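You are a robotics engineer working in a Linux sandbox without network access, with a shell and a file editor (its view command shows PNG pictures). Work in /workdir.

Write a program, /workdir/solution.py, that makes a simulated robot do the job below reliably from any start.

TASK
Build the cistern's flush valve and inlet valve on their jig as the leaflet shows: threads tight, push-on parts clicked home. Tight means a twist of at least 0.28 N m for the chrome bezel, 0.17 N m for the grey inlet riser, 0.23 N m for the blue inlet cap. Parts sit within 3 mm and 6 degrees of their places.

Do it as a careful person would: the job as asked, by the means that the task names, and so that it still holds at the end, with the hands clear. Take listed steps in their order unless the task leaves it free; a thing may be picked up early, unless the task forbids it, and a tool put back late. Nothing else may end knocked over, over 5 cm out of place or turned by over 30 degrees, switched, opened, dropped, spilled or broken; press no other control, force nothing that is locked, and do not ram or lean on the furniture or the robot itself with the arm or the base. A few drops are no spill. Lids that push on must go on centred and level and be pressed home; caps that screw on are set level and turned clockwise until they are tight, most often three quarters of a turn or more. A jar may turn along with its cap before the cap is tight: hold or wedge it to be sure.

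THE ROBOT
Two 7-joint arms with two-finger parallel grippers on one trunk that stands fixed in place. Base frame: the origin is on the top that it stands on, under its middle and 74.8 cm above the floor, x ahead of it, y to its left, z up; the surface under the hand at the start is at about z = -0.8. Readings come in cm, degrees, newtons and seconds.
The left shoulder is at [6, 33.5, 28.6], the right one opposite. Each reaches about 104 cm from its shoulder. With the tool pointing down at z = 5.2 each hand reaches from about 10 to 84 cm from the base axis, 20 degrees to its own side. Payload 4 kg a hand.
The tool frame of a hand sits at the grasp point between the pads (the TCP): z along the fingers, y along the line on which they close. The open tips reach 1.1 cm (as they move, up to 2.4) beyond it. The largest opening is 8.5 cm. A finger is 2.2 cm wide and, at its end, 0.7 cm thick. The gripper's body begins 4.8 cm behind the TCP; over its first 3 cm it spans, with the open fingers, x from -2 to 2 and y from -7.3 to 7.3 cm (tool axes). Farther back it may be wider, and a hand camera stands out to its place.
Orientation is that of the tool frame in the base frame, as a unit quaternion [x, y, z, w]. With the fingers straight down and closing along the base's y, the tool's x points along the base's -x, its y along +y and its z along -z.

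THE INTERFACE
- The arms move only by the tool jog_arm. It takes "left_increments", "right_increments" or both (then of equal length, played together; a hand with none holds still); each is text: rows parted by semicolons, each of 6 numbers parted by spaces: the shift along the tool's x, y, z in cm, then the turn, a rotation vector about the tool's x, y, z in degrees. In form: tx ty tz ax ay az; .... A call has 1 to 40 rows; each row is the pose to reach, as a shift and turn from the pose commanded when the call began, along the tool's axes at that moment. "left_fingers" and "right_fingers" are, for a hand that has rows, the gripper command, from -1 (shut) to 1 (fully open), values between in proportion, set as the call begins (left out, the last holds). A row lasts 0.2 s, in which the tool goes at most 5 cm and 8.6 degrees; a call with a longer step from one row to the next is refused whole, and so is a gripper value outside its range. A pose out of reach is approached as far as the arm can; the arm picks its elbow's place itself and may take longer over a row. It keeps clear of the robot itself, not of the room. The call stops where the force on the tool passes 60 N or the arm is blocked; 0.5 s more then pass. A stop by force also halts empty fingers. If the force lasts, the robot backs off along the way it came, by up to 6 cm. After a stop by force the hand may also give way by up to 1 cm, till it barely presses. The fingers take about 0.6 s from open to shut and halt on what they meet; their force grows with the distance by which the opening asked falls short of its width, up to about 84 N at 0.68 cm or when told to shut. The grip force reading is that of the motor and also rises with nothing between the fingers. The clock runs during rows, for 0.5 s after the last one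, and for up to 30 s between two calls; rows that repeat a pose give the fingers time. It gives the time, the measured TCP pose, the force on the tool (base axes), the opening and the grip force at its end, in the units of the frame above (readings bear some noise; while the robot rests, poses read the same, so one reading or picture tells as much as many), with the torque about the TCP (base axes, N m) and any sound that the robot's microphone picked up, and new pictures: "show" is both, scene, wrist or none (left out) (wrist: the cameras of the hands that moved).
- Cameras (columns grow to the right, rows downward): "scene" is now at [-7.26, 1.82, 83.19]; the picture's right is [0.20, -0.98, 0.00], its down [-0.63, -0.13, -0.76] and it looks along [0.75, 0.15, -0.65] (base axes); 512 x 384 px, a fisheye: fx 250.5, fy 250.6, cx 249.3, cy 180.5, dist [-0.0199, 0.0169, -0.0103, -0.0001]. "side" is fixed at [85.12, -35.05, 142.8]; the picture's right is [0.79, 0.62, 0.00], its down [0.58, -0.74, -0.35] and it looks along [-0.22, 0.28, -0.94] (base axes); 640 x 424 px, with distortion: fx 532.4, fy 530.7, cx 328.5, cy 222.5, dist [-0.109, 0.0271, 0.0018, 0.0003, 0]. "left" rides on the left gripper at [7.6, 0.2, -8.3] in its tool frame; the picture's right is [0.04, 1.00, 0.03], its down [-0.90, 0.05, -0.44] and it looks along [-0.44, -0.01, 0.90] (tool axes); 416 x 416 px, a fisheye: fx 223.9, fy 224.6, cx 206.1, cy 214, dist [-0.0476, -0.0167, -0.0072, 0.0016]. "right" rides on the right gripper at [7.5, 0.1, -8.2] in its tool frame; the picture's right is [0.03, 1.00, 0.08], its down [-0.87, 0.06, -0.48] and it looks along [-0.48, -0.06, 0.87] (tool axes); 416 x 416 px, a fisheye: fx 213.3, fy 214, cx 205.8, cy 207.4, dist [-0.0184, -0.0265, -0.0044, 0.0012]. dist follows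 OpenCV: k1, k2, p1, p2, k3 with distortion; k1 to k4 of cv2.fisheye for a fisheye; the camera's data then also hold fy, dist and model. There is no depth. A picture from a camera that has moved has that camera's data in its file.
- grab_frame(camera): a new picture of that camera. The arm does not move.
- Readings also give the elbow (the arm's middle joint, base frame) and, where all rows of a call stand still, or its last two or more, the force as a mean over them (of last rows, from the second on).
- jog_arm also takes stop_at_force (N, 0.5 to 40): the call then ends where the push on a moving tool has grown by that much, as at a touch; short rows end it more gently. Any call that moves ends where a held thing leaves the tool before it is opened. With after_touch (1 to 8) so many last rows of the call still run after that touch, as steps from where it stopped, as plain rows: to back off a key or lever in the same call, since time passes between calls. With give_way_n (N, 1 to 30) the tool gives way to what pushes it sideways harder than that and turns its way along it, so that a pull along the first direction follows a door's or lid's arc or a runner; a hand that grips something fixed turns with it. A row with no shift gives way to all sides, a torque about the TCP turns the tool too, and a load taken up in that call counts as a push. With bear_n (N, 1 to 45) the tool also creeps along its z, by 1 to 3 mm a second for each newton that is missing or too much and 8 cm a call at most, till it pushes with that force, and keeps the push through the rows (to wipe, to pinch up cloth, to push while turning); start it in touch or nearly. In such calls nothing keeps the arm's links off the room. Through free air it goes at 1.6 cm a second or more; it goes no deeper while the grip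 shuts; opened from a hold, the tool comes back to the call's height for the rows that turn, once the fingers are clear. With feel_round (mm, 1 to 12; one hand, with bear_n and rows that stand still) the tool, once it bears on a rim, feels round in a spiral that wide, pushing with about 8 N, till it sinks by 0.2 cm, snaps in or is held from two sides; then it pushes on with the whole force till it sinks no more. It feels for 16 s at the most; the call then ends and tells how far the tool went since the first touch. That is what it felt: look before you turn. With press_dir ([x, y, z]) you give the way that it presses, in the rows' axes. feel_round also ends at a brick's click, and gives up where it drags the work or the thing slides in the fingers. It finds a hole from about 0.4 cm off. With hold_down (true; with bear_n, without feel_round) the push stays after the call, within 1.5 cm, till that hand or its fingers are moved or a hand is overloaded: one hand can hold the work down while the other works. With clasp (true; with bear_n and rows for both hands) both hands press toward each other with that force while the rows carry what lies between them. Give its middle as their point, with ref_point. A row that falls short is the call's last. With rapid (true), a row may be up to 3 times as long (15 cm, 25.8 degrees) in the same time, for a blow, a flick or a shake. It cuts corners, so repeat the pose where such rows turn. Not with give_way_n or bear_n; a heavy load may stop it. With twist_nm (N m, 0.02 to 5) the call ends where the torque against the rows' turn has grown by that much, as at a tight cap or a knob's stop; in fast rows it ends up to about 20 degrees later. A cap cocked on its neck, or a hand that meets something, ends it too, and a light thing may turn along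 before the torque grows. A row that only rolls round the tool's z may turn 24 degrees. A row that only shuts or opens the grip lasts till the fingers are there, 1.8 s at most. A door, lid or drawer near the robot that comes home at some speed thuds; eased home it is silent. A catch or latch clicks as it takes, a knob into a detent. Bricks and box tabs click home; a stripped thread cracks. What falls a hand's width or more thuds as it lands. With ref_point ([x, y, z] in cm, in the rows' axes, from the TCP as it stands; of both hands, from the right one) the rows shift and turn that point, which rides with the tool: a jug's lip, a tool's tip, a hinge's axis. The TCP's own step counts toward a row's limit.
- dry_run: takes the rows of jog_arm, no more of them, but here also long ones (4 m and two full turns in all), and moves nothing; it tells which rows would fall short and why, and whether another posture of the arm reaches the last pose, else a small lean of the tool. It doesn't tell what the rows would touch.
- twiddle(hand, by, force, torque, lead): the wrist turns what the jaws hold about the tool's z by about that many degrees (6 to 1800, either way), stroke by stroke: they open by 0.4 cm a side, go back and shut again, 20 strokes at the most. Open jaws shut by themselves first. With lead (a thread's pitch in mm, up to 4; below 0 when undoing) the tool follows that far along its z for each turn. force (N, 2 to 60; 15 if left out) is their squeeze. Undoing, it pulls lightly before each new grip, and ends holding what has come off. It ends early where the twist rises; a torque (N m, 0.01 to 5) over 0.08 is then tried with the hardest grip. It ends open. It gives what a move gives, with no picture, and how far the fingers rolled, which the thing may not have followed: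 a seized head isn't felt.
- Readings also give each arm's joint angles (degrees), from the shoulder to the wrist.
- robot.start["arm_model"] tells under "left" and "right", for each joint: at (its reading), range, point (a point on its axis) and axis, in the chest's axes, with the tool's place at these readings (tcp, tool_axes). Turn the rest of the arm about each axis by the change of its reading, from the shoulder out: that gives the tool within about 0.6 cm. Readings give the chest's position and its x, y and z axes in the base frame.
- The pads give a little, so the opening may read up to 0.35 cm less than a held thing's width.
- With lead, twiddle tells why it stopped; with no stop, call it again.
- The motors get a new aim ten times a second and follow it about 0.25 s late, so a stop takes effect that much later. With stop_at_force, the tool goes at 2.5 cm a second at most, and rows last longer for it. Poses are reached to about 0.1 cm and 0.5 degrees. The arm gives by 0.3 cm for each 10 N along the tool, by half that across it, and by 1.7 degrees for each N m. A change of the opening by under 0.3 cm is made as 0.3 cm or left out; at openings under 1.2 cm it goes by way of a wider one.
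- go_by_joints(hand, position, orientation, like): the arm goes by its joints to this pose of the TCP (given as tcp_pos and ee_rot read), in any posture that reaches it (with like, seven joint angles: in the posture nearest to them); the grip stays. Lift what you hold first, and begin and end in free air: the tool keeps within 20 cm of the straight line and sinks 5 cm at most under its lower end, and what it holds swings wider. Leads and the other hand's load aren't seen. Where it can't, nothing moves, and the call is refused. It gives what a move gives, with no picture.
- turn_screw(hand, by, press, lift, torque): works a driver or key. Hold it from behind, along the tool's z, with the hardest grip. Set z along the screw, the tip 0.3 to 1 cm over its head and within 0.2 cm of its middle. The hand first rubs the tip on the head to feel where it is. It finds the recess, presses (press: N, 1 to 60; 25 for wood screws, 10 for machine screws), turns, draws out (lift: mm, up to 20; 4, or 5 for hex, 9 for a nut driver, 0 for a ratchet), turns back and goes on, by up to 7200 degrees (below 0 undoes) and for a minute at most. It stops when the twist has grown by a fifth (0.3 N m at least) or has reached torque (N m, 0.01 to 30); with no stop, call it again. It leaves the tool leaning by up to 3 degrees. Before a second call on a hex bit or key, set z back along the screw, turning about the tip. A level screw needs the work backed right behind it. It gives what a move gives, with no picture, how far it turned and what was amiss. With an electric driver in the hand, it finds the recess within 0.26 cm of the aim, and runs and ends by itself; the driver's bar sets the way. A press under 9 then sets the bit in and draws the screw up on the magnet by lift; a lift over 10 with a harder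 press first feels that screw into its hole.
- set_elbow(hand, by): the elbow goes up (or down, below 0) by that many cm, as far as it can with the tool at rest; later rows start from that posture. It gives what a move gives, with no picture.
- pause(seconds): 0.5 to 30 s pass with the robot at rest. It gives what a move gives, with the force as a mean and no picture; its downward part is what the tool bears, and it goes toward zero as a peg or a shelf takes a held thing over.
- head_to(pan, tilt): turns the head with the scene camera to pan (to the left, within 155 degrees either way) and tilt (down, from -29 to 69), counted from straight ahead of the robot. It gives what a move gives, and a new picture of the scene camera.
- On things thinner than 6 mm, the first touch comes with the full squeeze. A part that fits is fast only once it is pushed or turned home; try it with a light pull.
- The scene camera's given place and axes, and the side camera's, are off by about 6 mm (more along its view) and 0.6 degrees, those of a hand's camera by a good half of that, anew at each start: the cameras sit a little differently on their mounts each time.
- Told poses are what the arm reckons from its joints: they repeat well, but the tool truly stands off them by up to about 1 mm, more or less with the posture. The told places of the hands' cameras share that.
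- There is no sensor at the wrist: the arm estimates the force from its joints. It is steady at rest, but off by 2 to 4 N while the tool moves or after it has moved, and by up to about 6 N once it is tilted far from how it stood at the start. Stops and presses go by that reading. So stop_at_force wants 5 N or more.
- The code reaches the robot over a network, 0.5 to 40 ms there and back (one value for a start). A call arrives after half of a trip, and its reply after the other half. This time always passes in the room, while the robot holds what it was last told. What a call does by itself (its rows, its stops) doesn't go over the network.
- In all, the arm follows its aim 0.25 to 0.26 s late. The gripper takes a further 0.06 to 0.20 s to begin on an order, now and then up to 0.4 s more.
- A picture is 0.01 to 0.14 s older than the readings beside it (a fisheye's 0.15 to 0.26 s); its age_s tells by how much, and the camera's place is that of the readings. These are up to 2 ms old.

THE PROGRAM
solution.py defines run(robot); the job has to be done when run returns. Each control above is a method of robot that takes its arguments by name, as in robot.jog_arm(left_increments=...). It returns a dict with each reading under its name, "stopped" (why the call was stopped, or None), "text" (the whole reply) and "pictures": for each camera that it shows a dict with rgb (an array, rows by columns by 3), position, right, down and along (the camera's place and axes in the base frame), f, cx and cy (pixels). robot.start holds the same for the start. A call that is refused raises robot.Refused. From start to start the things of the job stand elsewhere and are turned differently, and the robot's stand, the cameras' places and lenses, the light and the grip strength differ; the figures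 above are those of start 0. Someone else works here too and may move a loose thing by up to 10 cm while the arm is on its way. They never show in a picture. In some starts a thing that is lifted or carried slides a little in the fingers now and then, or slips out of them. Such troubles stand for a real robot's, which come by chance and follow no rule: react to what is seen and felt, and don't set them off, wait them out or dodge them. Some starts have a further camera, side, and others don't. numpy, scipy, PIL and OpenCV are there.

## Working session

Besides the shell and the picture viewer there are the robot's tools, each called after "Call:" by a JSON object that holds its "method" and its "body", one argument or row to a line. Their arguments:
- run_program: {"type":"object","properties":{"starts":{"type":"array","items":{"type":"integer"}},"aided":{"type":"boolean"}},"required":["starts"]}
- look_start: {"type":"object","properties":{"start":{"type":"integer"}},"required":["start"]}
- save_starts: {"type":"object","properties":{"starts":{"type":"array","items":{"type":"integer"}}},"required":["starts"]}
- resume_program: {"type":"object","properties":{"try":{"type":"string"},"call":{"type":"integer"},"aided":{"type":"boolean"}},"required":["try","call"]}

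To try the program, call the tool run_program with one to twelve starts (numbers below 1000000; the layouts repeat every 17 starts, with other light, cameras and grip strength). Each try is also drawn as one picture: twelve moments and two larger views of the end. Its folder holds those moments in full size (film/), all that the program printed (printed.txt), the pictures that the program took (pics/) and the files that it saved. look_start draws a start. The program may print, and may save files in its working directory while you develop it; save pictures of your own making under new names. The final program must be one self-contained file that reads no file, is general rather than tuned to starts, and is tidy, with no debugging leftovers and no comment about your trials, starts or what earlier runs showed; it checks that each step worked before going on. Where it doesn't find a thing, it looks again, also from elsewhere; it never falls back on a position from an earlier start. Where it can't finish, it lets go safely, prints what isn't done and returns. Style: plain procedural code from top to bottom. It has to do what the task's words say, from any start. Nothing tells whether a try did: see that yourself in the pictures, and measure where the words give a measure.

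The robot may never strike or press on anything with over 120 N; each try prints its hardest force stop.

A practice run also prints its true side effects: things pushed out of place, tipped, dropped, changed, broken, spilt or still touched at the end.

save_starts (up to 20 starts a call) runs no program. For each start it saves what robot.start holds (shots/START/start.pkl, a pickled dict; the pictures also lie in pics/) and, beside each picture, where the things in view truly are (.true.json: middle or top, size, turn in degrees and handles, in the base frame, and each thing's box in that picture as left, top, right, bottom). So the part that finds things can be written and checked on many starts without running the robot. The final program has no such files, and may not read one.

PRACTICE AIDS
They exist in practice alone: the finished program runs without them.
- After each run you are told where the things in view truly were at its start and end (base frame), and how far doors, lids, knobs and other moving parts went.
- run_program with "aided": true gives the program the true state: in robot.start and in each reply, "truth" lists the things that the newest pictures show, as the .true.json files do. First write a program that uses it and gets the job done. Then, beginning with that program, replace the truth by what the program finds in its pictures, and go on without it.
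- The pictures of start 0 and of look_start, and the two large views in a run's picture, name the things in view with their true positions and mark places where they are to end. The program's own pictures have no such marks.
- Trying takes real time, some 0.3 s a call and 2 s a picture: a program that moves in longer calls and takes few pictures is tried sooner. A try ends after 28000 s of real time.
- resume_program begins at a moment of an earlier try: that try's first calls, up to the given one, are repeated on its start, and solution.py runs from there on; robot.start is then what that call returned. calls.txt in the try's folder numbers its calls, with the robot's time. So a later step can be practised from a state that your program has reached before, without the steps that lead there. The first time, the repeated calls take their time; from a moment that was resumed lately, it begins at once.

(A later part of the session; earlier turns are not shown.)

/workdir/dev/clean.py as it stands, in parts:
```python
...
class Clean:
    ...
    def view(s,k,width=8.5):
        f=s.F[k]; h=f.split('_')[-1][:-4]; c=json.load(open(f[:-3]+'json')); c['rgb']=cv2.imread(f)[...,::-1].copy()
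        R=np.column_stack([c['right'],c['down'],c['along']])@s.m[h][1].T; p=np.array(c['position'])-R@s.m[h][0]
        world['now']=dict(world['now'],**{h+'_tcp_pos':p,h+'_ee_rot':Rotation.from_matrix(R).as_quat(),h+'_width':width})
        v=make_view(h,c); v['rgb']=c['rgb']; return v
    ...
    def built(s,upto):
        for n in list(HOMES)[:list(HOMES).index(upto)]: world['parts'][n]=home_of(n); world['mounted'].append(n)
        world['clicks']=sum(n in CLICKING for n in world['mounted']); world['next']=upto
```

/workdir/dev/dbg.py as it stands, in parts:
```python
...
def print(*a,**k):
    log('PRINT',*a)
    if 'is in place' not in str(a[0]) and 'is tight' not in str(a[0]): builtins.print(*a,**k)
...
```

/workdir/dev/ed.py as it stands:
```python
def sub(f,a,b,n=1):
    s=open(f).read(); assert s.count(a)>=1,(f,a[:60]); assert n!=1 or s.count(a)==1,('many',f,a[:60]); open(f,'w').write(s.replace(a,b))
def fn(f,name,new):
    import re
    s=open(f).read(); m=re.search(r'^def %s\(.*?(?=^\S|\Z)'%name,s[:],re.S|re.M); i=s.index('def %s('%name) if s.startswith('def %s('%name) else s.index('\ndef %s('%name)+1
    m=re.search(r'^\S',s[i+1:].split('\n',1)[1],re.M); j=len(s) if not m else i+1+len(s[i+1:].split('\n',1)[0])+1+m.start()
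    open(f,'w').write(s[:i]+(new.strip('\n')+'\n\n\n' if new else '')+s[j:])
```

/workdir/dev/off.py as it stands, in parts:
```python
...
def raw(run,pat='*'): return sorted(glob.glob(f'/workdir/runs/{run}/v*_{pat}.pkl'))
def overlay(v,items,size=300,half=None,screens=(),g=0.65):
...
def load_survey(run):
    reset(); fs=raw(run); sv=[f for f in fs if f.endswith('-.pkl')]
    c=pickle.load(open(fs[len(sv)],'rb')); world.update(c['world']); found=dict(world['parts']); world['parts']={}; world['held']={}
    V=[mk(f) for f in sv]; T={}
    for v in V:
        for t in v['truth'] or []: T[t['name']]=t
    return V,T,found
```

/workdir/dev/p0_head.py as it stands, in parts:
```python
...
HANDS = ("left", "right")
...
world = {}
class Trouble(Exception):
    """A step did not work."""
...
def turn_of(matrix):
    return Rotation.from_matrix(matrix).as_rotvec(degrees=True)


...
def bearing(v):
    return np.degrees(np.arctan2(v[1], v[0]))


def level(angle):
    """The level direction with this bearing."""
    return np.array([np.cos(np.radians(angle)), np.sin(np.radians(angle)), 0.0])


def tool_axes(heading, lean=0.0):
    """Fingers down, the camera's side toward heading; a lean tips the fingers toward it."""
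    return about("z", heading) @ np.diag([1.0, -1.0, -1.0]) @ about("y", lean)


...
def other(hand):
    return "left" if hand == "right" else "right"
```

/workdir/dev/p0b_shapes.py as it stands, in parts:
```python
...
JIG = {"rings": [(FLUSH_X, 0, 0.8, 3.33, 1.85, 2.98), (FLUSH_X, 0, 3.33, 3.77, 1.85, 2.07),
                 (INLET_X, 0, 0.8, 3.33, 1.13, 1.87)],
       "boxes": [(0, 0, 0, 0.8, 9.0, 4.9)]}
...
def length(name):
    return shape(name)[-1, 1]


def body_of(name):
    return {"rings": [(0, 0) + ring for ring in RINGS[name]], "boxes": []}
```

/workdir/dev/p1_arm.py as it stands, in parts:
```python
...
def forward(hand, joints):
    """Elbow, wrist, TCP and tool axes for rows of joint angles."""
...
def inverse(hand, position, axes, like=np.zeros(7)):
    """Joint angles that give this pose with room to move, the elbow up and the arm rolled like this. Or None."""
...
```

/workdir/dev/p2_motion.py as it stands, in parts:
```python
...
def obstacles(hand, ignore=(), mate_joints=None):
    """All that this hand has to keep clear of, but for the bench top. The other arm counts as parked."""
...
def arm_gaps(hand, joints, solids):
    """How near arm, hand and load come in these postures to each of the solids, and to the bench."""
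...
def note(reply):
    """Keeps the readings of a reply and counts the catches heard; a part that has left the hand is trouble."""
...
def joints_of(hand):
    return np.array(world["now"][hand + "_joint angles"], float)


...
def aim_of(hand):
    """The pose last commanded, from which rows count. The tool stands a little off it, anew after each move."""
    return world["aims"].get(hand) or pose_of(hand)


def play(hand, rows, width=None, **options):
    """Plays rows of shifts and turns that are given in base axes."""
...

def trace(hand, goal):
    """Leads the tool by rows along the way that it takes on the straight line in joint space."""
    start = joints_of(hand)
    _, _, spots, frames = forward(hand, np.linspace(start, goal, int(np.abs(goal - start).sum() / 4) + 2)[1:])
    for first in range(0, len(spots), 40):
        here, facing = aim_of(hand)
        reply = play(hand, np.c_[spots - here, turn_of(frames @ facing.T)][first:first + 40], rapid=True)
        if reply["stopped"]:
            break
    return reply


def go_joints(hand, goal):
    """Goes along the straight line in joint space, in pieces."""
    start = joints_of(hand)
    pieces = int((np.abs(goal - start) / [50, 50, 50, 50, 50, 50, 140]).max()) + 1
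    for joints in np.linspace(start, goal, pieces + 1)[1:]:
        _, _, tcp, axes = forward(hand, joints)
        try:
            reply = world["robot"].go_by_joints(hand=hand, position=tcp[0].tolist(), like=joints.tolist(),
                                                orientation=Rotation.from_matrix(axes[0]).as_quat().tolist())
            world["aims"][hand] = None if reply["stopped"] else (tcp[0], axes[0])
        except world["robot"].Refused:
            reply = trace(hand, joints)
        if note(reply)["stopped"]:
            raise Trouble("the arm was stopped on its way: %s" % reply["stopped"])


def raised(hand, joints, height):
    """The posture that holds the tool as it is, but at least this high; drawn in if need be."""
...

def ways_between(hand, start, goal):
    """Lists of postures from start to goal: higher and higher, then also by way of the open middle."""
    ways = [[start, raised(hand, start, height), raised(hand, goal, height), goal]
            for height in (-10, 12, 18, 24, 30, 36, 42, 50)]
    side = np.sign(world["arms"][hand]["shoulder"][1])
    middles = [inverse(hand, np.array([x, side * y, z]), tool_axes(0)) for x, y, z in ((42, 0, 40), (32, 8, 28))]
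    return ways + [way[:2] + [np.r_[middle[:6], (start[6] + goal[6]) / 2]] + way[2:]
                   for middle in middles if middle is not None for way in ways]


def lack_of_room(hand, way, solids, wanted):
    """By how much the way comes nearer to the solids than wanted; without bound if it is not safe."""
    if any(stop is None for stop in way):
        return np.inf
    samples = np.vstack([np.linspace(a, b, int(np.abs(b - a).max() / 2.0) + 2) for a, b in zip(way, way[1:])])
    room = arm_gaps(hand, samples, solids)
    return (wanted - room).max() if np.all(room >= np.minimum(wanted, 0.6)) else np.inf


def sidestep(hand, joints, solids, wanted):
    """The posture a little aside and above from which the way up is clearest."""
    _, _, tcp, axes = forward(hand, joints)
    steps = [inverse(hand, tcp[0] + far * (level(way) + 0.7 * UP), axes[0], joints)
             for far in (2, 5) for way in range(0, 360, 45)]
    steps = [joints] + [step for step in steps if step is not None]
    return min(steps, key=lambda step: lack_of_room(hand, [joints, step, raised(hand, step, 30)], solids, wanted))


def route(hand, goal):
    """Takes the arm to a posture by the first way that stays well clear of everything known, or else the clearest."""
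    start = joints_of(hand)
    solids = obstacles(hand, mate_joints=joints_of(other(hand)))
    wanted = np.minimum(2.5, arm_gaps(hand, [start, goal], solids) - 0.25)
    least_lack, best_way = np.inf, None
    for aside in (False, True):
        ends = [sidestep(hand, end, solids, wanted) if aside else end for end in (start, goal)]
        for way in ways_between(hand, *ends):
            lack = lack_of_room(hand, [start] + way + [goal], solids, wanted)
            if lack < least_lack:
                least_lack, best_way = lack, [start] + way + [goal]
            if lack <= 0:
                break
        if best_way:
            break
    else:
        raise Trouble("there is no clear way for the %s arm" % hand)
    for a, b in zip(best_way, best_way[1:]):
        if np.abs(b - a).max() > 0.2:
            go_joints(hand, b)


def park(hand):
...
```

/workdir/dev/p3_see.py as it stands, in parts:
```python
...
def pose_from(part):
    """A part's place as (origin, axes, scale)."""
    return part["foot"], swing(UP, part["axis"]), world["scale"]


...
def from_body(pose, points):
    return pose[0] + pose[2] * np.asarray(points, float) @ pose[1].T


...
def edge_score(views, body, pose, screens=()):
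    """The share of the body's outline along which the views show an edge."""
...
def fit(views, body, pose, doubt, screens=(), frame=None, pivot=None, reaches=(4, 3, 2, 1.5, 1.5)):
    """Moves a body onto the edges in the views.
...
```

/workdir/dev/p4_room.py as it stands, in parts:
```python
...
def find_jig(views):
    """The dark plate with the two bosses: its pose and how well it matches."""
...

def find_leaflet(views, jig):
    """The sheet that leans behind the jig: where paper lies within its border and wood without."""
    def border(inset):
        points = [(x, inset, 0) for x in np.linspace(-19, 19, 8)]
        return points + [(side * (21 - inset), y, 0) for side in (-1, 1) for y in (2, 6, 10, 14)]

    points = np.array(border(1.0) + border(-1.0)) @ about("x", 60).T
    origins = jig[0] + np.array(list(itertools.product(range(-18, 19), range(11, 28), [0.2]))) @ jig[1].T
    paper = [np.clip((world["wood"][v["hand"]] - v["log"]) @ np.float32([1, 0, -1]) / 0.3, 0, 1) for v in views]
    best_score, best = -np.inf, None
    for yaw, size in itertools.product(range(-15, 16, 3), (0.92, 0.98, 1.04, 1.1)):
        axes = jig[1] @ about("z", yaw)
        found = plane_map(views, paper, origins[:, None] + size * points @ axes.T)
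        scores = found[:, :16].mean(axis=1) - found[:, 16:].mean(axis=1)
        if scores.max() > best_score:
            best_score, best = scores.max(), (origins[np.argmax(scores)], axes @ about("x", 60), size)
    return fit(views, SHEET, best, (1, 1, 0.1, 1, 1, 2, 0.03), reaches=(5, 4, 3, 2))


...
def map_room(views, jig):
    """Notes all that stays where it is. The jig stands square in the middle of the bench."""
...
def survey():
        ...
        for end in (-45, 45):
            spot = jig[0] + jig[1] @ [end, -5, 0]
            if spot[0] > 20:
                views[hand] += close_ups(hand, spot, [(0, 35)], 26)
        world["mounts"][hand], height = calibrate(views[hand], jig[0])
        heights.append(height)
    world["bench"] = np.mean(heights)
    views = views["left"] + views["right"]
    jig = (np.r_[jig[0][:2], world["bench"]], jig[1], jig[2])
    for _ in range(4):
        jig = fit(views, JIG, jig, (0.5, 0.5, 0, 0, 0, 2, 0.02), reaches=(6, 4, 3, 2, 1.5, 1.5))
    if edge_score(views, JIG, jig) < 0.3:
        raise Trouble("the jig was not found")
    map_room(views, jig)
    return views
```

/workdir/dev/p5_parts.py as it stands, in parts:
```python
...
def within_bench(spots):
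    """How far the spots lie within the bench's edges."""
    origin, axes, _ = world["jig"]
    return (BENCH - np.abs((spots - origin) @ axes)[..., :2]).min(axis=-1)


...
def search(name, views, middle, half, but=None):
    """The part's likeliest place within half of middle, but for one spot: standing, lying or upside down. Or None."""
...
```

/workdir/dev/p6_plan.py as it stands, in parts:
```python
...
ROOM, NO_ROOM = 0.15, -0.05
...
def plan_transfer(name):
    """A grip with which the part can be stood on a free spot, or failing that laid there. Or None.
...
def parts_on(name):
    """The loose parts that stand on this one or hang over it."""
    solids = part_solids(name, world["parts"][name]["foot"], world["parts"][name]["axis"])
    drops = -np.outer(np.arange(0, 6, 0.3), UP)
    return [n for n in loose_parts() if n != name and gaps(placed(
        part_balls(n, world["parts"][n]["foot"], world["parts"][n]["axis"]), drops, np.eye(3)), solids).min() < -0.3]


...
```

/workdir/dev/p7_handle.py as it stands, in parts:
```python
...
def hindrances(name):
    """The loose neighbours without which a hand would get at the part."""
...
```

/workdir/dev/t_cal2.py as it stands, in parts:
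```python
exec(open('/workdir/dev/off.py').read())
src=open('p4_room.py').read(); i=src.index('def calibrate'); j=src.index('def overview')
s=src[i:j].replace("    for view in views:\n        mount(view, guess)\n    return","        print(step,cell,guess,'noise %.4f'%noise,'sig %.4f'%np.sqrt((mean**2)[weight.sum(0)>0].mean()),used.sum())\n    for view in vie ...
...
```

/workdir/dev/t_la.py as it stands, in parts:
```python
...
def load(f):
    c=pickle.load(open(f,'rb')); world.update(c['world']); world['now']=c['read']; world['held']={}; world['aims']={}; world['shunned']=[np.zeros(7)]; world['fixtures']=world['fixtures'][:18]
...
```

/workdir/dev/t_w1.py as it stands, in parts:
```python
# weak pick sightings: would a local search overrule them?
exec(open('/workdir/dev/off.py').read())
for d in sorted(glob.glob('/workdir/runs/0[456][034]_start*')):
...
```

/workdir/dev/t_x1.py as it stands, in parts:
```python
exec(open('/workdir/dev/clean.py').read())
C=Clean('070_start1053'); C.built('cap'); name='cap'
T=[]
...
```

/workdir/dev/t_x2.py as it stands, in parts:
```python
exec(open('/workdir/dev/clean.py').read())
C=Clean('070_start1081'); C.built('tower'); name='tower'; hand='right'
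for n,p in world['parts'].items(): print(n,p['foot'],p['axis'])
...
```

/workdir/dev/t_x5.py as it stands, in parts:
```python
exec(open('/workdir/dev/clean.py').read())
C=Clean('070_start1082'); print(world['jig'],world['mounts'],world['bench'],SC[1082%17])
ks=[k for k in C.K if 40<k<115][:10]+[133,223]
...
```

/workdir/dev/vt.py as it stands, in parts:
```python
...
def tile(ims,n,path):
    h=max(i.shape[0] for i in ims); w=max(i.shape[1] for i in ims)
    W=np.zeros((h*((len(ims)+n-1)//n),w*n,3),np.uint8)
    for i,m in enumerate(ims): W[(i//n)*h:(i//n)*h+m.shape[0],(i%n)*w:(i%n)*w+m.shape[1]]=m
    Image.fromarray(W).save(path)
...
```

View /tmp/t.png

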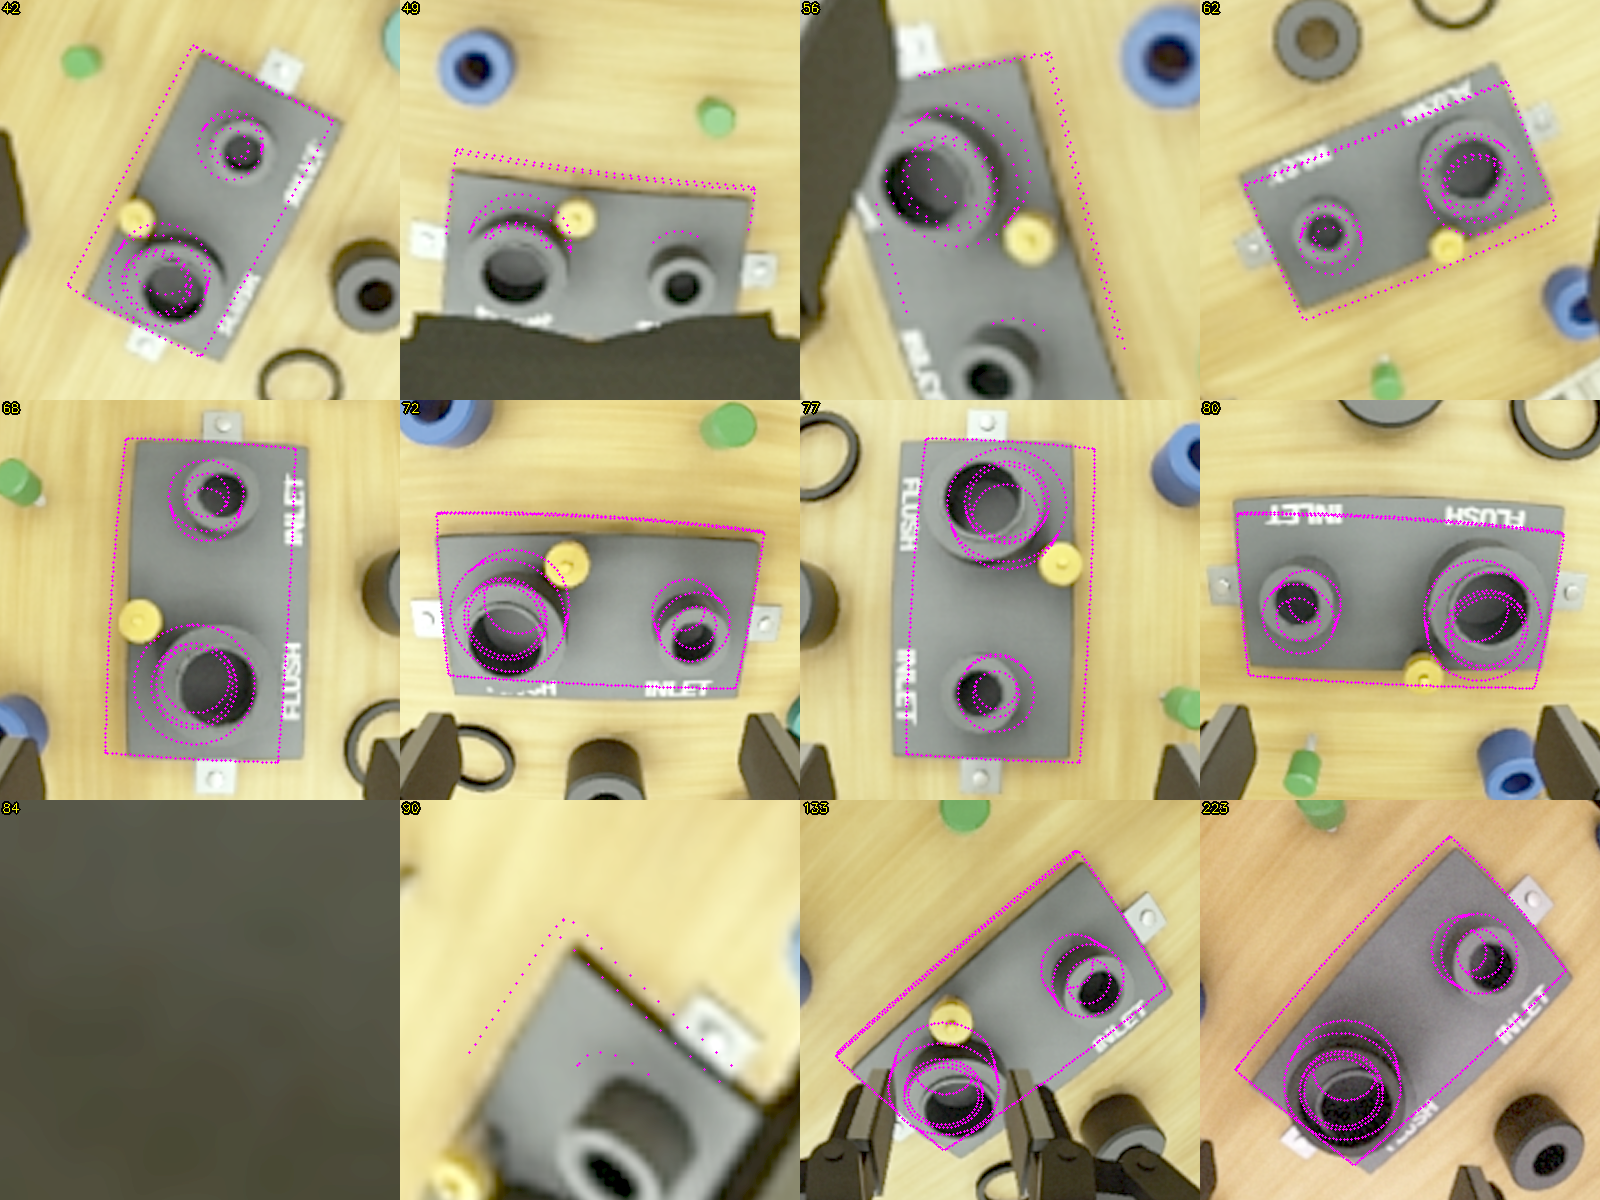

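```bash
cd /workdir/dev; export OMP_NUM_THREADS=1 OPENBLAS_NUM_THREADS=1; cat ed.py; python3 - <<'E'
from ed import *
s=open('p4_room.py').read()
old='''    jig = (np.r_[jig[0][:2], world["bench"]], jig[1], jig[2])
    for _ in range(4):
        jig = fit(views, JIG, jig, (0.5, 0.5, 0, 0, 0, 2, 0.02), reaches=(6, 4, 3, 2, 1.5, 1.5))
    if edge_score(views, JIG, jig) < 0.3:
        raise Trouble("the jig was not found")
    map_room(views, jig)
'''
assert old in s
s=s.replace(old,'''    map_room(views, measure_jig(views, jig))
''')
s=s.replace('''def find_leaflet(''','''def measure_jig(views, rough):
    """The jig's exact pose. It is fitted from several places, for the lettering can pass for the plate's edge."""
    poses = []
    for along, across in itertools.product((-1, 0, 1), (-1.6, -0.8, 0, 0.8, 1.6)):
        pose = (np.r_[from_body(rough, [along, across, 0])[:2], world["bench"]], rough[1], rough[2])
        for _ in range(4):
            pose = fit(views, JIG, pose, (0.5, 0.5, 0, 0, 0, 2, 0.02), reaches=(8, 6, 4, 3, 2, 1.5))
        poses.append(pose)
    jig = max(poses, key=lambda pose: edge_score(views, JIG, pose))
    if edge_score(views, JIG, jig) < 0.3:
        raise Trouble("the jig was not found")
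    return jig


def find_leaflet(''')
open('p4_room.py','w').write(s)
E
cat > t_x6.py <<'E'
exec(open('/workdir/dev/clean.py').read())
for run in ('070_start1082','070_start1081','070_start1053'):
    C=Clean(run); ks=C.K[:20]; cal=dict(world['mounts']); b=world['bench']
    world['mounts']={h:np.zeros(6) for h in HANDS}; world['bench']=-0.4; world['scale']=0.97; rough=find_jig([C.view(k) for k in ks[:8]]); world['mounts']=cal; world['bench']=b
    views=[C.view(k) for k in ks]; print(run,rough[0],bearing(rough[1][:,0]),rough[2],'old %.2f'%edge_score(views,JIG,world['jig'])); t=time.time()
    r2=find_jig(views); print('  again',r2[0],bearing(r2[1][:,0]),r2[2],time.time()-t);t=time.time()
    for along, across in itertools.product((-1, 0, 1), (-1.6, -0.8, 0, 0.8, 1.6)):
        pose = (np.r_[from_body(rough, [along, across, 0])[:2], world["bench"]], rough[1], rough[2]); S=[]
        for _ in range(4):
            pose = fit(views, JIG, pose, (0.5, 0.5, 0, 0, 0, 2, 0.02), reaches=(8, 6, 4, 3, 2, 1.5)); S.append(edge_score(views,JIG,pose))
        print('  ',along,across,pose[0],'%.1f %.3f'%(bearing(pose[1][:,0]),pose[2]),np.array(S))
    print(time.time()-t)
E
python3 t_x6.py
```

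```text
def sub(f,a,b,n=1):
    s=open(f).read(); assert s.count(a)>=1,(f,a[:60]); assert n!=1 or s.count(a)==1,('many',f,a[:60]); open(f,'w').write(s.replace(a,b))
def fn(f,name,new):
    import re
    s=open(f).read(); m=re.search(r'^def %s\(.*?(?=^\S|\Z)'%name,s[:],re.S|re.M); i=s.index('def %s('%name) if s.startswith('def %s('%name) else s.index('\ndef %s('%name)+1
    m=re.search(r'^\S',s[i+1:].split('\n',1)[1],re.M); j=len(s) if not m else i+1+len(s[i+1:].split('\n',1)[0])+1+m.start()
    open(f,'w').write(s[:i]+(new.strip('\n')+'\n\n\n' if new else '')+s[j:])
070_start1082 [ 33.41 -10.3   -0.82] -96.00467210678201 0.9726474853930781 old 0.34
  again [ 32.69 -10.    -0.22] -96.08559989734476 1.0023591473710787 1.3342907428741455
   -1 -1.6 [ 32.68 -10.    -0.21] -96.1 1.002 [0.54 0.71 0.71 0.71]
   -1 -0.8 [ 32.68 -10.    -0.21] -96.1 1.002 [0.71 0.71 0.71 0.71]
   -1 0 [ 32.68 -10.    -0.21] -96.1 1.002 [0.56 0.71 0.71 0.71]
   -1 0.8 [ 33.26 -10.19  -0.21] -102.0 0.982 [0.32 0.32 0.34 0.41]
   -1 1.6 [35.04 -9.37 -0.21] -95.0 0.903 [0.22 0.22 0.22 0.22]
   0 -1.6 [ 32.68 -10.    -0.21] -96.1 1.002 [0.71 0.71 0.71 0.71]
   0 -0.8 [ 32.68 -10.    -0.21] -96.1 1.002 [0.71 0.71 0.71 0.71]
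   0 0 [ 32.68 -10.    -0.21] -96.1 1.002 [0.71 0.71 0.71 0.71]
   0 0.8 [ 33.63 -10.16  -0.21] -98.4 0.990 [0.33 0.33 0.34 0.34]
   0 1.6 [ 33.85 -10.14  -0.21] -96.6 0.996 [0.22 0.27 0.32 0.33]
   1 -1.6 [ 32.13 -10.64  -0.21] -96.1 0.923 [0.36 0.36 0.36 0.36]
   1 -0.8 [ 32.81 -10.93  -0.21] -96.2 0.980 [0.36 0.36 0.36 0.36]
   1 0 [ 33.24 -10.94  -0.21] -96.3 0.899 [0.37 0.36 0.36 0.36]
   1 0.8 [ 33.24 -10.94  -0.21] -96.3 0.899 [0.3  0.36 0.36 0.36]
   1 1.6 [ 34.72 -10.97  -0.21] -95.4 0.916 [0.23 0.23 0.23 0.23]
18.299311637878418
070_start1081 [46.32 -3.57 -0.53] 178.90859880178246 0.9404648648387928 old 0.73
  again [46.37 -3.43 -0.31] 179.7911327480108 0.9328292195798644 1.0377373695373535
   -1 -1.6 [46.37 -3.43 -0.28] 179.8 0.932 [0.19 0.26 0.73 0.73]
   -1 -0.8 [46.37 -3.43 -0.28] 179.8 0.932 [0.73 0.73 0.73 0.73]
   -1 0 [46.37 -3.43 -0.28] 179.8 0.932 [0.73 0.73 0.73 0.73]
   -1 0.8 [46.37 -3.43 -0.28] 179.8 0.932 [0.34 0.7  0.73 0.73]
   -1 1.6 [46.34 -4.34 -0.28] 178.0 0.925 [0.23 0.32 0.33 0.35]
   0 -1.6 [46.37 -3.43 -0.28] 179.8 0.932 [0.26 0.33 0.73 0.73]
   0 -0.8 [46.37 -3.43 -0.28] 179.8 0.932 [0.73 0.73 0.73 0.73]
   0 0 [46.37 -3.43 -0.28] 179.8 0.932 [0.73 0.73 0.73 0.73]
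   0 0.8 [46.37 -3.43 -0.28] 179.8 0.932 [0.43 0.65 0.73 0.73]
   0 1.6 [46.29 -3.96 -0.28] 174.1 0.915 [0.32 0.33 0.35 0.43]
   1 -1.6 [46.37 -3.43 -0.28] 179.8 0.932 [0.16 0.32 0.73 0.73]
   1 -0.8 [46.37 -3.43 -0.28] 179.8 0.932 [0.4  0.73 0.73 0.73]
   1 0 [46.37 -3.43 -0.28] 179.8 0.932 [0.4  0.73 0.73 0.73]
   1 0.8 [46.37 -3.43 -0.28] 179.8 0.932 [0.37 0.52 0.73 0.73]
   1 1.6 [46.34 -4.34 -0.28] 178.0 0.925 [0.24 0.32 0.33 0.35]
18.333685398101807
070_start1053 [ 36.79 -10.83  -0.79] -37.84105653367419 0.9619006712690732 old 0.73
  again [ 36.76 -10.9   -0.81] -37.5886839609283 0.9628883074948026 1.2865705490112305
   -1 -1.6 [ 35.96 -11.94  -0.75] -38.2 0.954 [0.2  0.21 0.24 0.24]
   -1 -0.8 [ 36.75 -10.91  -0.75] -37.6 0.960 [0.57 0.73 0.73 0.73]
   -1 0 [ 36.75 -10.91  -0.75] -37.6 0.960 [0.63 0.73 0.73 0.73]
   -1 0.8 [ 36.75 -10.91  -0.75] -37.6 0.960 [0.47 0.73 0.73 0.73]
   -1 1.6 [ 37.39 -10.1   -0.75] -38.8 0.952 [0.24 0.34 0.33 0.34]
   0 -1.6 [ 36.22 -11.63  -0.75] -36.3 0.954 [0.24 0.24 0.26 0.3 ]
   0 -0.8 [ 36.75 -10.91  -0.75] -37.6 0.960 [0.73 0.73 0.73 0.73]
   0 0 [ 36.75 -10.91  -0.75] -37.6 0.960 [0.73 0.73 0.73 0.73]
   0 0.8 [ 36.75 -10.91  -0.75] -37.6 0.960 [0.73 0.73 0.73 0.73]
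   0 1.6 [ 37.31 -10.21  -0.75] -39.8 0.951 [0.34 0.33 0.34 0.34]
   1 -1.6 [ 35.79 -12.15  -0.75] -38.0 0.954 [0.2  0.23 0.23 0.23]
   1 -0.8 [ 36.75 -10.91  -0.75] -37.6 0.960 [0.42 0.73 0.73 0.73]
   1 0 [ 36.75 -10.91  -0.75] -37.6 0.960 [0.38 0.37 0.73 0.73]
   1 0.8 [ 36.75 -10.91  -0.75] -37.6 0.960 [0.4  0.4  0.73 0.73]
   1 1.6 [ 37.22 -10.34  -0.75] -41.8 0.944 [0.31 0.33 0.34 0.34]
18.246389389038086
```

```bash
cd /workdir/dev; export OMP_NUM_THREADS=1 OPENBLAS_NUM_THREADS=1; cat > t_x7.py <<'E'
exec(open('/workdir/dev/off.py').read())
out=[]
for d in sorted(glob.glob('/workdir/runs/0[3-6]*_start*')):
    run=os.path.basename(d)
    if run[:3] not in ('033','040','044','053','060') or len(raw(run))<25: continue
    V,T,found=load_survey(run); out.append('%s:%.2f'%(run[9:],edge_score(V,JIG,world['jig'])))
print(' '.join(out))
E
python3 t_x7.py
```

```text
187:0.70 188:0.71 189:0.67 191:0.71 192:0.72 193:0.73 194:0.67 197:0.72 199:0.68 200:0.70 201:0.68 202:0.70 1003:0.70 1004:0.67 1005:0.66 1006:0.53 1007:0.68 1008:0.69 1009:0.69 1010:0.73 1011:0.73 1012:0.67 1013:0.73 1014:0.67 1015:0.68 1016:0.68 1017:0.72 1018:0.71 1019:0.65 1020:0.71 1021:0.71 1022:0.68 1023:0.70 1024:0.67 1025:0.71 1026:0.72 1027:0.72 1028:0.70 1029:0.70 1030:0.69 1031:0.71 1032:0.70 1033:0.71 1034:0.69 1035:0.72 1036:0.70 1037:0.73 1038:0.69 1051:0.70 1052:0.72 1054:0.64 1055:0.70 1056:0.68 1057:0.67 1058:0.73 1059:0.69 1060:0.72 1061:0.69 1062:0.71
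```

```bash
cd /workdir/dev; export OMP_NUM_THREADS=1 OPENBLAS_NUM_THREADS=1; cat > t_x8.py <<'E'
exec(open('/workdir/dev/clean.py').read())
C=Clean('070_start1081'); C.built('tower'); name='tower'
V=[C.view(k) for k in (652,658,663)]; p=search(name,V,np.array([22.,-26,0]),8); print(p); world['parts'][name]=p
b=search('bezel',V,np.array([16.,-26,0]),4); print(b,world['parts']['bezel'],parts_on('tower'),parts_on('bezel'),parts_on('filter'))
tile([overlay(v,[(body_of(name),pose_from(p)),world['screens'][1],(body_of('bezel'),pose_from(world['parts']['bezel']))],size=500) for v in V],3,'/tmp/t.png')
pickle.dump({k:v for k,v in world.items() if k not in('robot','now')},open('x1081.pkl','wb'))
for room in (ROOM,NO_ROOM):
    world['room']=room; t=time.time(); print(room,plan_transfer(name),hindrances(name),time.time()-t)
    print([(n,bool(plan_transfer(n))) for n in ('bezel','filter','riser')])
E
python3 t_x8.py
```

```text
{'foot': array([ 21.17, -21.08,   2.4 ]), 'axis': array([ 0.22, -0.97,  0.  ]), 'score': np.float64(0.6567591069640311)}
{'foot': array([ 15.75, -25.76,  -0.29]), 'axis': array([0., 0., 1.]), 'score': np.float64(0.7559578669279764)} {'foot': array([ 16.64, -26.09,  -0.29]), 'axis': array([0., 0., 1.]), 'score': np.float64(0.5213956417848912)} [] [] []
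0.15 None [] 3.2483890056610107
[('bezel', True), ('filter', True), ('riser', True)]
-0.05 None [] 78.6795175075531
[('bezel', True), ('filter', True), ('riser', True)]
```

View /tmp/t.png

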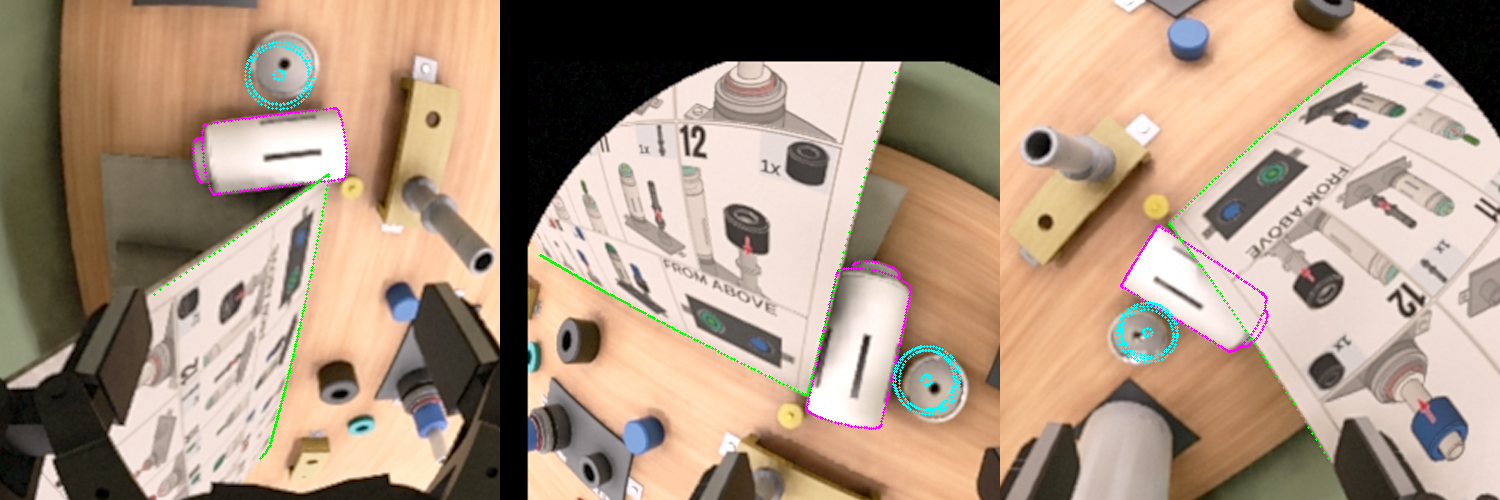

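```bash
cd /workdir/dev; export OMP_NUM_THREADS=1 OPENBLAS_NUM_THREADS=1; python3 - <<'E'
from ed import *
f='p2_motion.py'
fn(f,'trace','''
def trace(hand, goal):
    """Leads the tool slowly, by rows, along the way that it takes on the straight line in joint space."""
    start = joints_of(hand)
    rows = max(strides(forward(hand, np.linspace(start, goal, 11))[2]).sum() / 1.5, np.abs(goal - start).sum() / 7)
    _, _, spots, frames = forward(hand, np.linspace(start, goal, int(rows) + 2)[1:])
    for first in range(0, len(spots), 40):
        here, facing = aim_of(hand)
        check_way(play(hand, np.c_[spots - here, turn_of(frames @ facing.T)][first:first + 40]))
''')
sub(f,'def trace(','''def strides(spots):
    return np.linalg.norm(np.diff(spots, axis=0), axis=1)


def check_way(reply):
    if reply["stopped"]:
        raise Trouble("the arm was stopped on its way: %s" % reply["stopped"])


def trace(''')
fn(f,'go_joints','''
def go_joints(hand, goal):
    """Goes along the straight line in joint space, in pieces. A load is carried gently, so that it is never flung."""
    start, laden = joints_of(hand), hand in world["held"]
    pieces = int((1 + laden) * (np.abs(goal - start) / [50, 50, 50, 50, 50, 50, 140]).max()) + 1
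    for joints in np.linspace(start, goal, pieces + 1)[1:]:
        if laden:
            trace(hand, joints)
        _, _, tcp, axes = forward(hand, joints)
        try:
            reply = world["robot"].go_by_joints(hand=hand, position=tcp[0].tolist(), like=joints.tolist(),
                                                orientation=Rotation.from_matrix(axes[0]).as_quat().tolist())
            world["aims"][hand] = None if reply["stopped"] else (tcp[0], axes[0])
            check_way(note(reply))
        except world["robot"].Refused:
            trace(hand, joints)
''')
fn(f,'ways_between','''
def ways_between(hand, start, goal):
    """Lists of postures from start to goal: at various heights, straight or by way of the open middle.

    A load may also be taken round what stands in its way.
    """
    ways = [[start, raised(hand, start, height), raised(hand, goal, height), goal]
            for height in (-10, 12, 18, 24, 30, 36, 42, 50)]
    side = np.sign(world["arms"][hand]["shoulder"][1])
    middles = [inverse(hand, np.array([x, side * y, z]), tool_axes(0)) for x, y, z in ((42, 0, 40), (32, 8, 28))]
    middles = [np.r_[middle[:6], (start[6] + goal[6]) / 2] for middle in middles if middle is not None]
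    if hand in world["held"]:
        postures = np.linspace(start, goal, 5)
        _, _, spots, frames = forward(hand, postures)
        across = level(bearing(spots[-1] - spots[0]) + 90)
        for i, far, height in itertools.product((1, 2, 3), (0, -10, 10, -20, 20), {max(spots[[0, -1], 2]), 14, 20}):
            middles.append(inverse(hand, np.r_[spots[i, :2], height] + far * across, frames[i], postures[i]))
    ways += [way[:2] + [middle] + way[2:] for i, middle in enumerate(middles) for way in ways[:8 if i < 2 else 3]]
    return [way for way in ways if all(stop is not None for stop in way)]


def postures_on(way):
    return np.vstack([np.linspace(a, b, int(np.abs(b - a).max() / 2.0) + 2) for a, b in zip(way, way[1:])])


def toll(hand, way):
    """The way's length, which counts the more the higher it runs, and where it takes a load near the bench's edge."""
    spots = forward(hand, postures_on(way))[2]
    weights = spots[:, 2] + (2 * np.maximum(0, 18 - within_bench(spots)) if hand in world["held"] else 0)
    return weights[1:] @ strides(spots) / 100
''')
fn(f,'lack_of_room','''
def lack_of_room(hand, way, solids, wanted):
    """By how much the way comes nearer to the solids than wanted; without bound if it is not safe."""
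    if any(stop is None for stop in way):
        return np.inf
    room = arm_gaps(hand, postures_on(way), solids)
    return (wanted - room).max() if np.all(room >= np.minimum(wanted, 0.6)) else np.inf
''')
fn(f,'route','''
def route(hand, goal):
    """Takes the arm to a posture by a way that is short and low, yet stays well clear of everything known."""
    start = joints_of(hand)
    solids = obstacles(hand, mate_joints=joints_of(other(hand)))
    wanted = np.minimum(2.5, arm_gaps(hand, [start, goal], solids) - 0.25)
    least_cost, best_way = np.inf, None
    for aside in (False, True):
        ends = [sidestep(hand, end, solids, wanted) if aside else end for end in (start, goal)]
        ways = [[start] + way + [goal] for way in ways_between(hand, *ends)]
        for cost, way in sorted({toll(hand, way): way for way in ways}.items()):
            if cost < least_cost:
                cost += 25 * max(0.0, lack_of_room(hand, way, solids, wanted)) ** 2
            if cost < least_cost:
                least_cost, best_way = cost, way
        if best_way:
            break
    else:
        raise Trouble("there is no clear way for the %s arm" % hand)
    for a, b in zip(best_way, best_way[1:]):
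        if np.abs(b - a).max() > 0.2:
            go_joints(hand, b)
''')
E
cat t_route.py; cat > t_x9.py <<'E'
exec(open('/workdir/dev/off.py').read())
for run in ('040_start1006','060_start1054','044_start1019'):
    V,T,found=load_survey(run); j=measure_jig(V,world['jig']); print(world['jig'][0],world['jig'][2],j[0],j[2],edge_score(V,JIG,j),[round(edge_score([v for v in V if v['hand']==h],JIG,j),2) for h in HANDS])
E
python3 t_x9.py
```

```text
exec(open('/workdir/dev/off.py').read())
for run in sys.argv[1:]:
    c=pickle.load(open(raw(run)[-1],'rb')); world.update(c['world']); world['now']=c['read']
    h=list(world['held'])[0]; L=world['held'][h]
    d=plan_setting_down(h,L,0,free_spots(L['name'])); goal=inverse(h,d['position']+7*UP,d['axes'])
    print(run,h,d['position'],d['axes'][:,2],'start',joints_of(h),'goal',goal,'mate',joints_of(other(h)),parked(other(h)))
    start=joints_of(h); solids=obstacles(h,mate_joints=joints_of(other(h)))
    wanted = np.minimum(2.5, arm_gaps(h, [start, goal], solids) - 0.25)
    for height in (-10, 12, 18, 24, 30, 36, 42, 50):
        way = [start, raised(h, start, height), raised(h, goal, height), goal]
        if any(s is None for s in way): print(height,[s is None for s in way]); continue
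        o=[]
        for a,b in zip(way,way[1:]):
            room=arm_gaps(h,np.linspace(a, b, int(np.abs(b - a).max() / 2.0) + 2),solids); k=np.argmax(wanted-room); o.append('%d:%.1f'%(k,room[k]))
        print(height,way[1].round(),way[2].round(),o)
    print(len(solids),len(world['fixtures']),list(world['parts']))
[33.93 -7.18 -0.44] 0.9814541272278915 [33.71 -7.23 -0.44] 0.9888153918847529 0.6873341200328891 [np.float64(0.72), np.float64(0.65)]
[57.82  5.87 -0.88] 0.9738363067714318 [57.82  5.87 -0.88] 0.9736669519225882 0.6475971735196482 [np.float64(0.62), np.float64(0.67)]
[ 36.72 -10.96  -0.77] 0.9548208533966478 [ 36.73 -10.95  -0.77] 0.9548544128195164 0.654139647048966 [np.float64(0.66), np.float64(0.65)]
```

```bash
cd /workdir/dev; export OMP_NUM_THREADS=1 OPENBLAS_NUM_THREADS=1; cat > t_x10.py <<'E'
exec(open('/workdir/dev/off.py').read())
OLD=dict(globals()); exec(open('bak70/p2_motion.py').read(),OLD)
W=[]
def go_joints(h,b): W.append(b)
OLD['go_joints']=go_joints
rows={0:[],1:[]}
for run in sys.argv[1:]:
    F=raw(run); prev=None
    for f in F[22:]:
        c=pickle.load(open(f,'rb')); h=c['hand']; goal=np.array(c['read'][h+'_joint angles'])
        if prev and np.abs(goal-prev['read'][h+'_joint angles']).max()>20:
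            world.update(c['world']); world['now']=dict(c['read']); laden=int(h in world['held'])
            q=np.array(prev['read'][h+'_joint angles']); z=forward(h,q)[2][0,2]
            q=raised(h,q,z+(min(length(world['held'][h]['name']),4.5)+3 if laden else 3*(z<20)))
            if q is not None:
                world['now'][h+'_joint angles']=q; r=[]
                solids=obstacles(h,mate_joints=joints_of(other(h))); wanted=np.minimum(2.5,arm_gaps(h,[q,goal],solids)-0.25)
                for fn_ in (OLD['route'],route):
                    W[:]=[q]; t=time.time()
                    try: fn_(h,goal); S=forward(h,postures_on(W))[2]; r+=[S[:,2].max(),toll(h,W),max(0,lack_of_room(h,W,solids,wanted)),strides(S).sum(),time.time()-t]
                    except Trouble: r+=[np.nan]*5
                rows[laden].append(r)
                if laden and (abs(r[0]-r[5])>5 or r[7]>0.4): print(run[9:],c['tag'][:18].ljust(18),np.array(r))
        prev=c
for k in rows: A=np.array(rows[k]); print(k,len(A),'mean',np.nanmean(A,0),'max',np.nanmax(A,0),np.isnan(A).sum(0)[[0,5]])
E
time python3 t_x10.py 060_start1051 060_start1052 060_start1054 060_start1055 060_start1056 060_start1058 060_start1059 060_start1060 060_start1061 060_start1062
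```

```text
1051 setdown-tower      [28.   13.26  0.   73.41  1.28 14.    4.53  0.   36.92  1.05]
1051 putin-riser        [37.91 22.2   0.   69.34  0.26 19.9   7.14  0.   36.88  0.99]
1052 setdown-tower      [ 30.    24.99   0.   100.86   0.51  14.     8.76   0.14  71.5    3.55]
1052 putin-tower        [30.65 12.38  0.   44.64  0.14 25.09  7.09  0.2  31.42  1.29]
1052 putin-cup          [30.02 11.08  0.   45.05  0.18 20.13  5.33  0.02 29.59  1.43]
1052 setdown-filter     [18.   10.23  0.   72.86  0.2  12.    4.87  0.   57.48  1.46]
1054 setdown-bezel      [ 20.63  18.9    0.   107.59   0.17  14.    11.71   0.   101.84   2.63]
1054 putin-riser        [40.   21.83  0.   69.48  0.43 19.66  9.51  0.   50.76  1.6 ]
1054 setdown-diaphragm  [24.89 17.89  0.   88.77  0.17  5.6   2.47  0.   51.01  0.17]
1056 setdown-float      [ 24.8   21.84   0.   102.69   0.29   8.93   6.15   0.    85.12   0.61]
1056 setdown-tower      [24.   19.97  0.   94.42  0.5  14.    7.19  0.   65.    1.56]
1056 putin-tower        [31.31 16.15  0.   56.56  0.17 25.36  8.9   0.18 39.22  1.4 ]
1056 setdown-bezel      [ 24.18  21.7    0.   104.63   0.27   7.04   4.65   0.    79.3    0.72]
1056 putin-ring         [28.   13.56  0.   61.81  0.28 22.04  5.96  0.   35.43  0.13]
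1056 putin-cup          [30.13 11.68  0.   47.01  0.17 20.2   5.02  0.05 28.44  1.11]
1058 putin-seat         [18.72  6.03  0.   35.43  0.1  12.36  2.85  0.   23.44  0.25]
1058 setdown-tower      [24.   11.11  0.   58.94  0.25 14.    5.59  0.   47.45  1.65]
1058 putin-tower        [30.6  11.29  0.   40.91  0.12 25.23  6.33  0.28 26.76  1.2 ]
1058 putin-diaphragm    [28.   13.98  0.   67.45  0.34 20.75  4.57  0.   30.79  0.11]
1059 putin-tower        [30.75 10.47  0.   38.34  0.15 24.96  6.09  0.19 26.09  1.03]
1059 setdown-diaphragm  [18.35  7.93  0.   53.    0.07  5.97  2.    0.   37.28  0.18]
1060 putin-ring         [28.   10.04  0.   50.38  0.32 22.33  6.92  0.   40.76  0.24]
1060 setdown-ring       [28.   16.62  0.   83.31  0.63 14.    3.61  0.   40.92  0.35]
1060 setdown-ring       [24.3  13.22  0.   69.28  0.22 14.    6.61  0.   51.77  1.97]
1060 setdown-button     [30.   18.38  0.   84.41  0.28 18.    8.1   0.   63.23  2.86]
1060 putin-cup          [30.25 12.35  0.   48.92  0.19 20.67  5.85  0.   33.11  1.55]
1060 putin-diaphragm    [30.33 18.17  0.   71.11  0.11 20.97  7.06  0.15 44.13  0.44]
1061 putin-float        [28.   15.6   0.   68.36  0.52 20.16  6.66  0.   37.33  0.71]
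1061 putin-tower        [30.19 12.49  0.   45.41  0.12 24.48  7.07  0.16 31.81  1.01]
1061 putin-riser        [42.26 29.02  0.   82.63  0.28 19.9   8.82  0.   46.97  1.51]
1061 setdown-filter     [24.   19.72  0.   95.4   0.23  9.07  6.2   0.   75.77  0.53]
1061 setdown-diaphragm  [24.   18.3   0.   93.2   0.19  6.04  2.83  0.   56.69  0.19]
1061 setdown-cap        [ 18.    17.6    0.   105.95   0.2    8.64   6.75   0.25  92.76   0.83]
1062 setdown-tower      [24.   15.26  0.   83.51  0.34 14.    6.35  0.   59.15  2.39]
1062 putin-tower        [50.   34.79  0.   90.17  0.27 24.34  7.48  0.23 34.84  1.41]
1062 putin-riser        [40.   21.71  0.   68.73  0.99 19.88  9.07  0.   48.27  1.72]
1062 setdown-diaphragm  [26.12 19.93  0.   94.66  0.19  5.97  3.1   0.   59.35  0.31]
0 319 mean [32.24  9.34  0.01 31.3   0.07 32.11  8.81  0.02 30.37  0.06] max [66.19 39.05  1.8  91.36  1.57 66.19 35.12  1.8  91.36  1.43] [0 0]
1 164 mean [22.37  9.44  0.   47.37  0.16 18.27  5.01  0.03 35.28  0.53] max [ 50.    34.79   0.31 107.59   1.6   33.15  20.88   0.38 101.84   8.15] [0 0]
real	2m41.406s
user	2m37.164s
sys	0m1.475s
```

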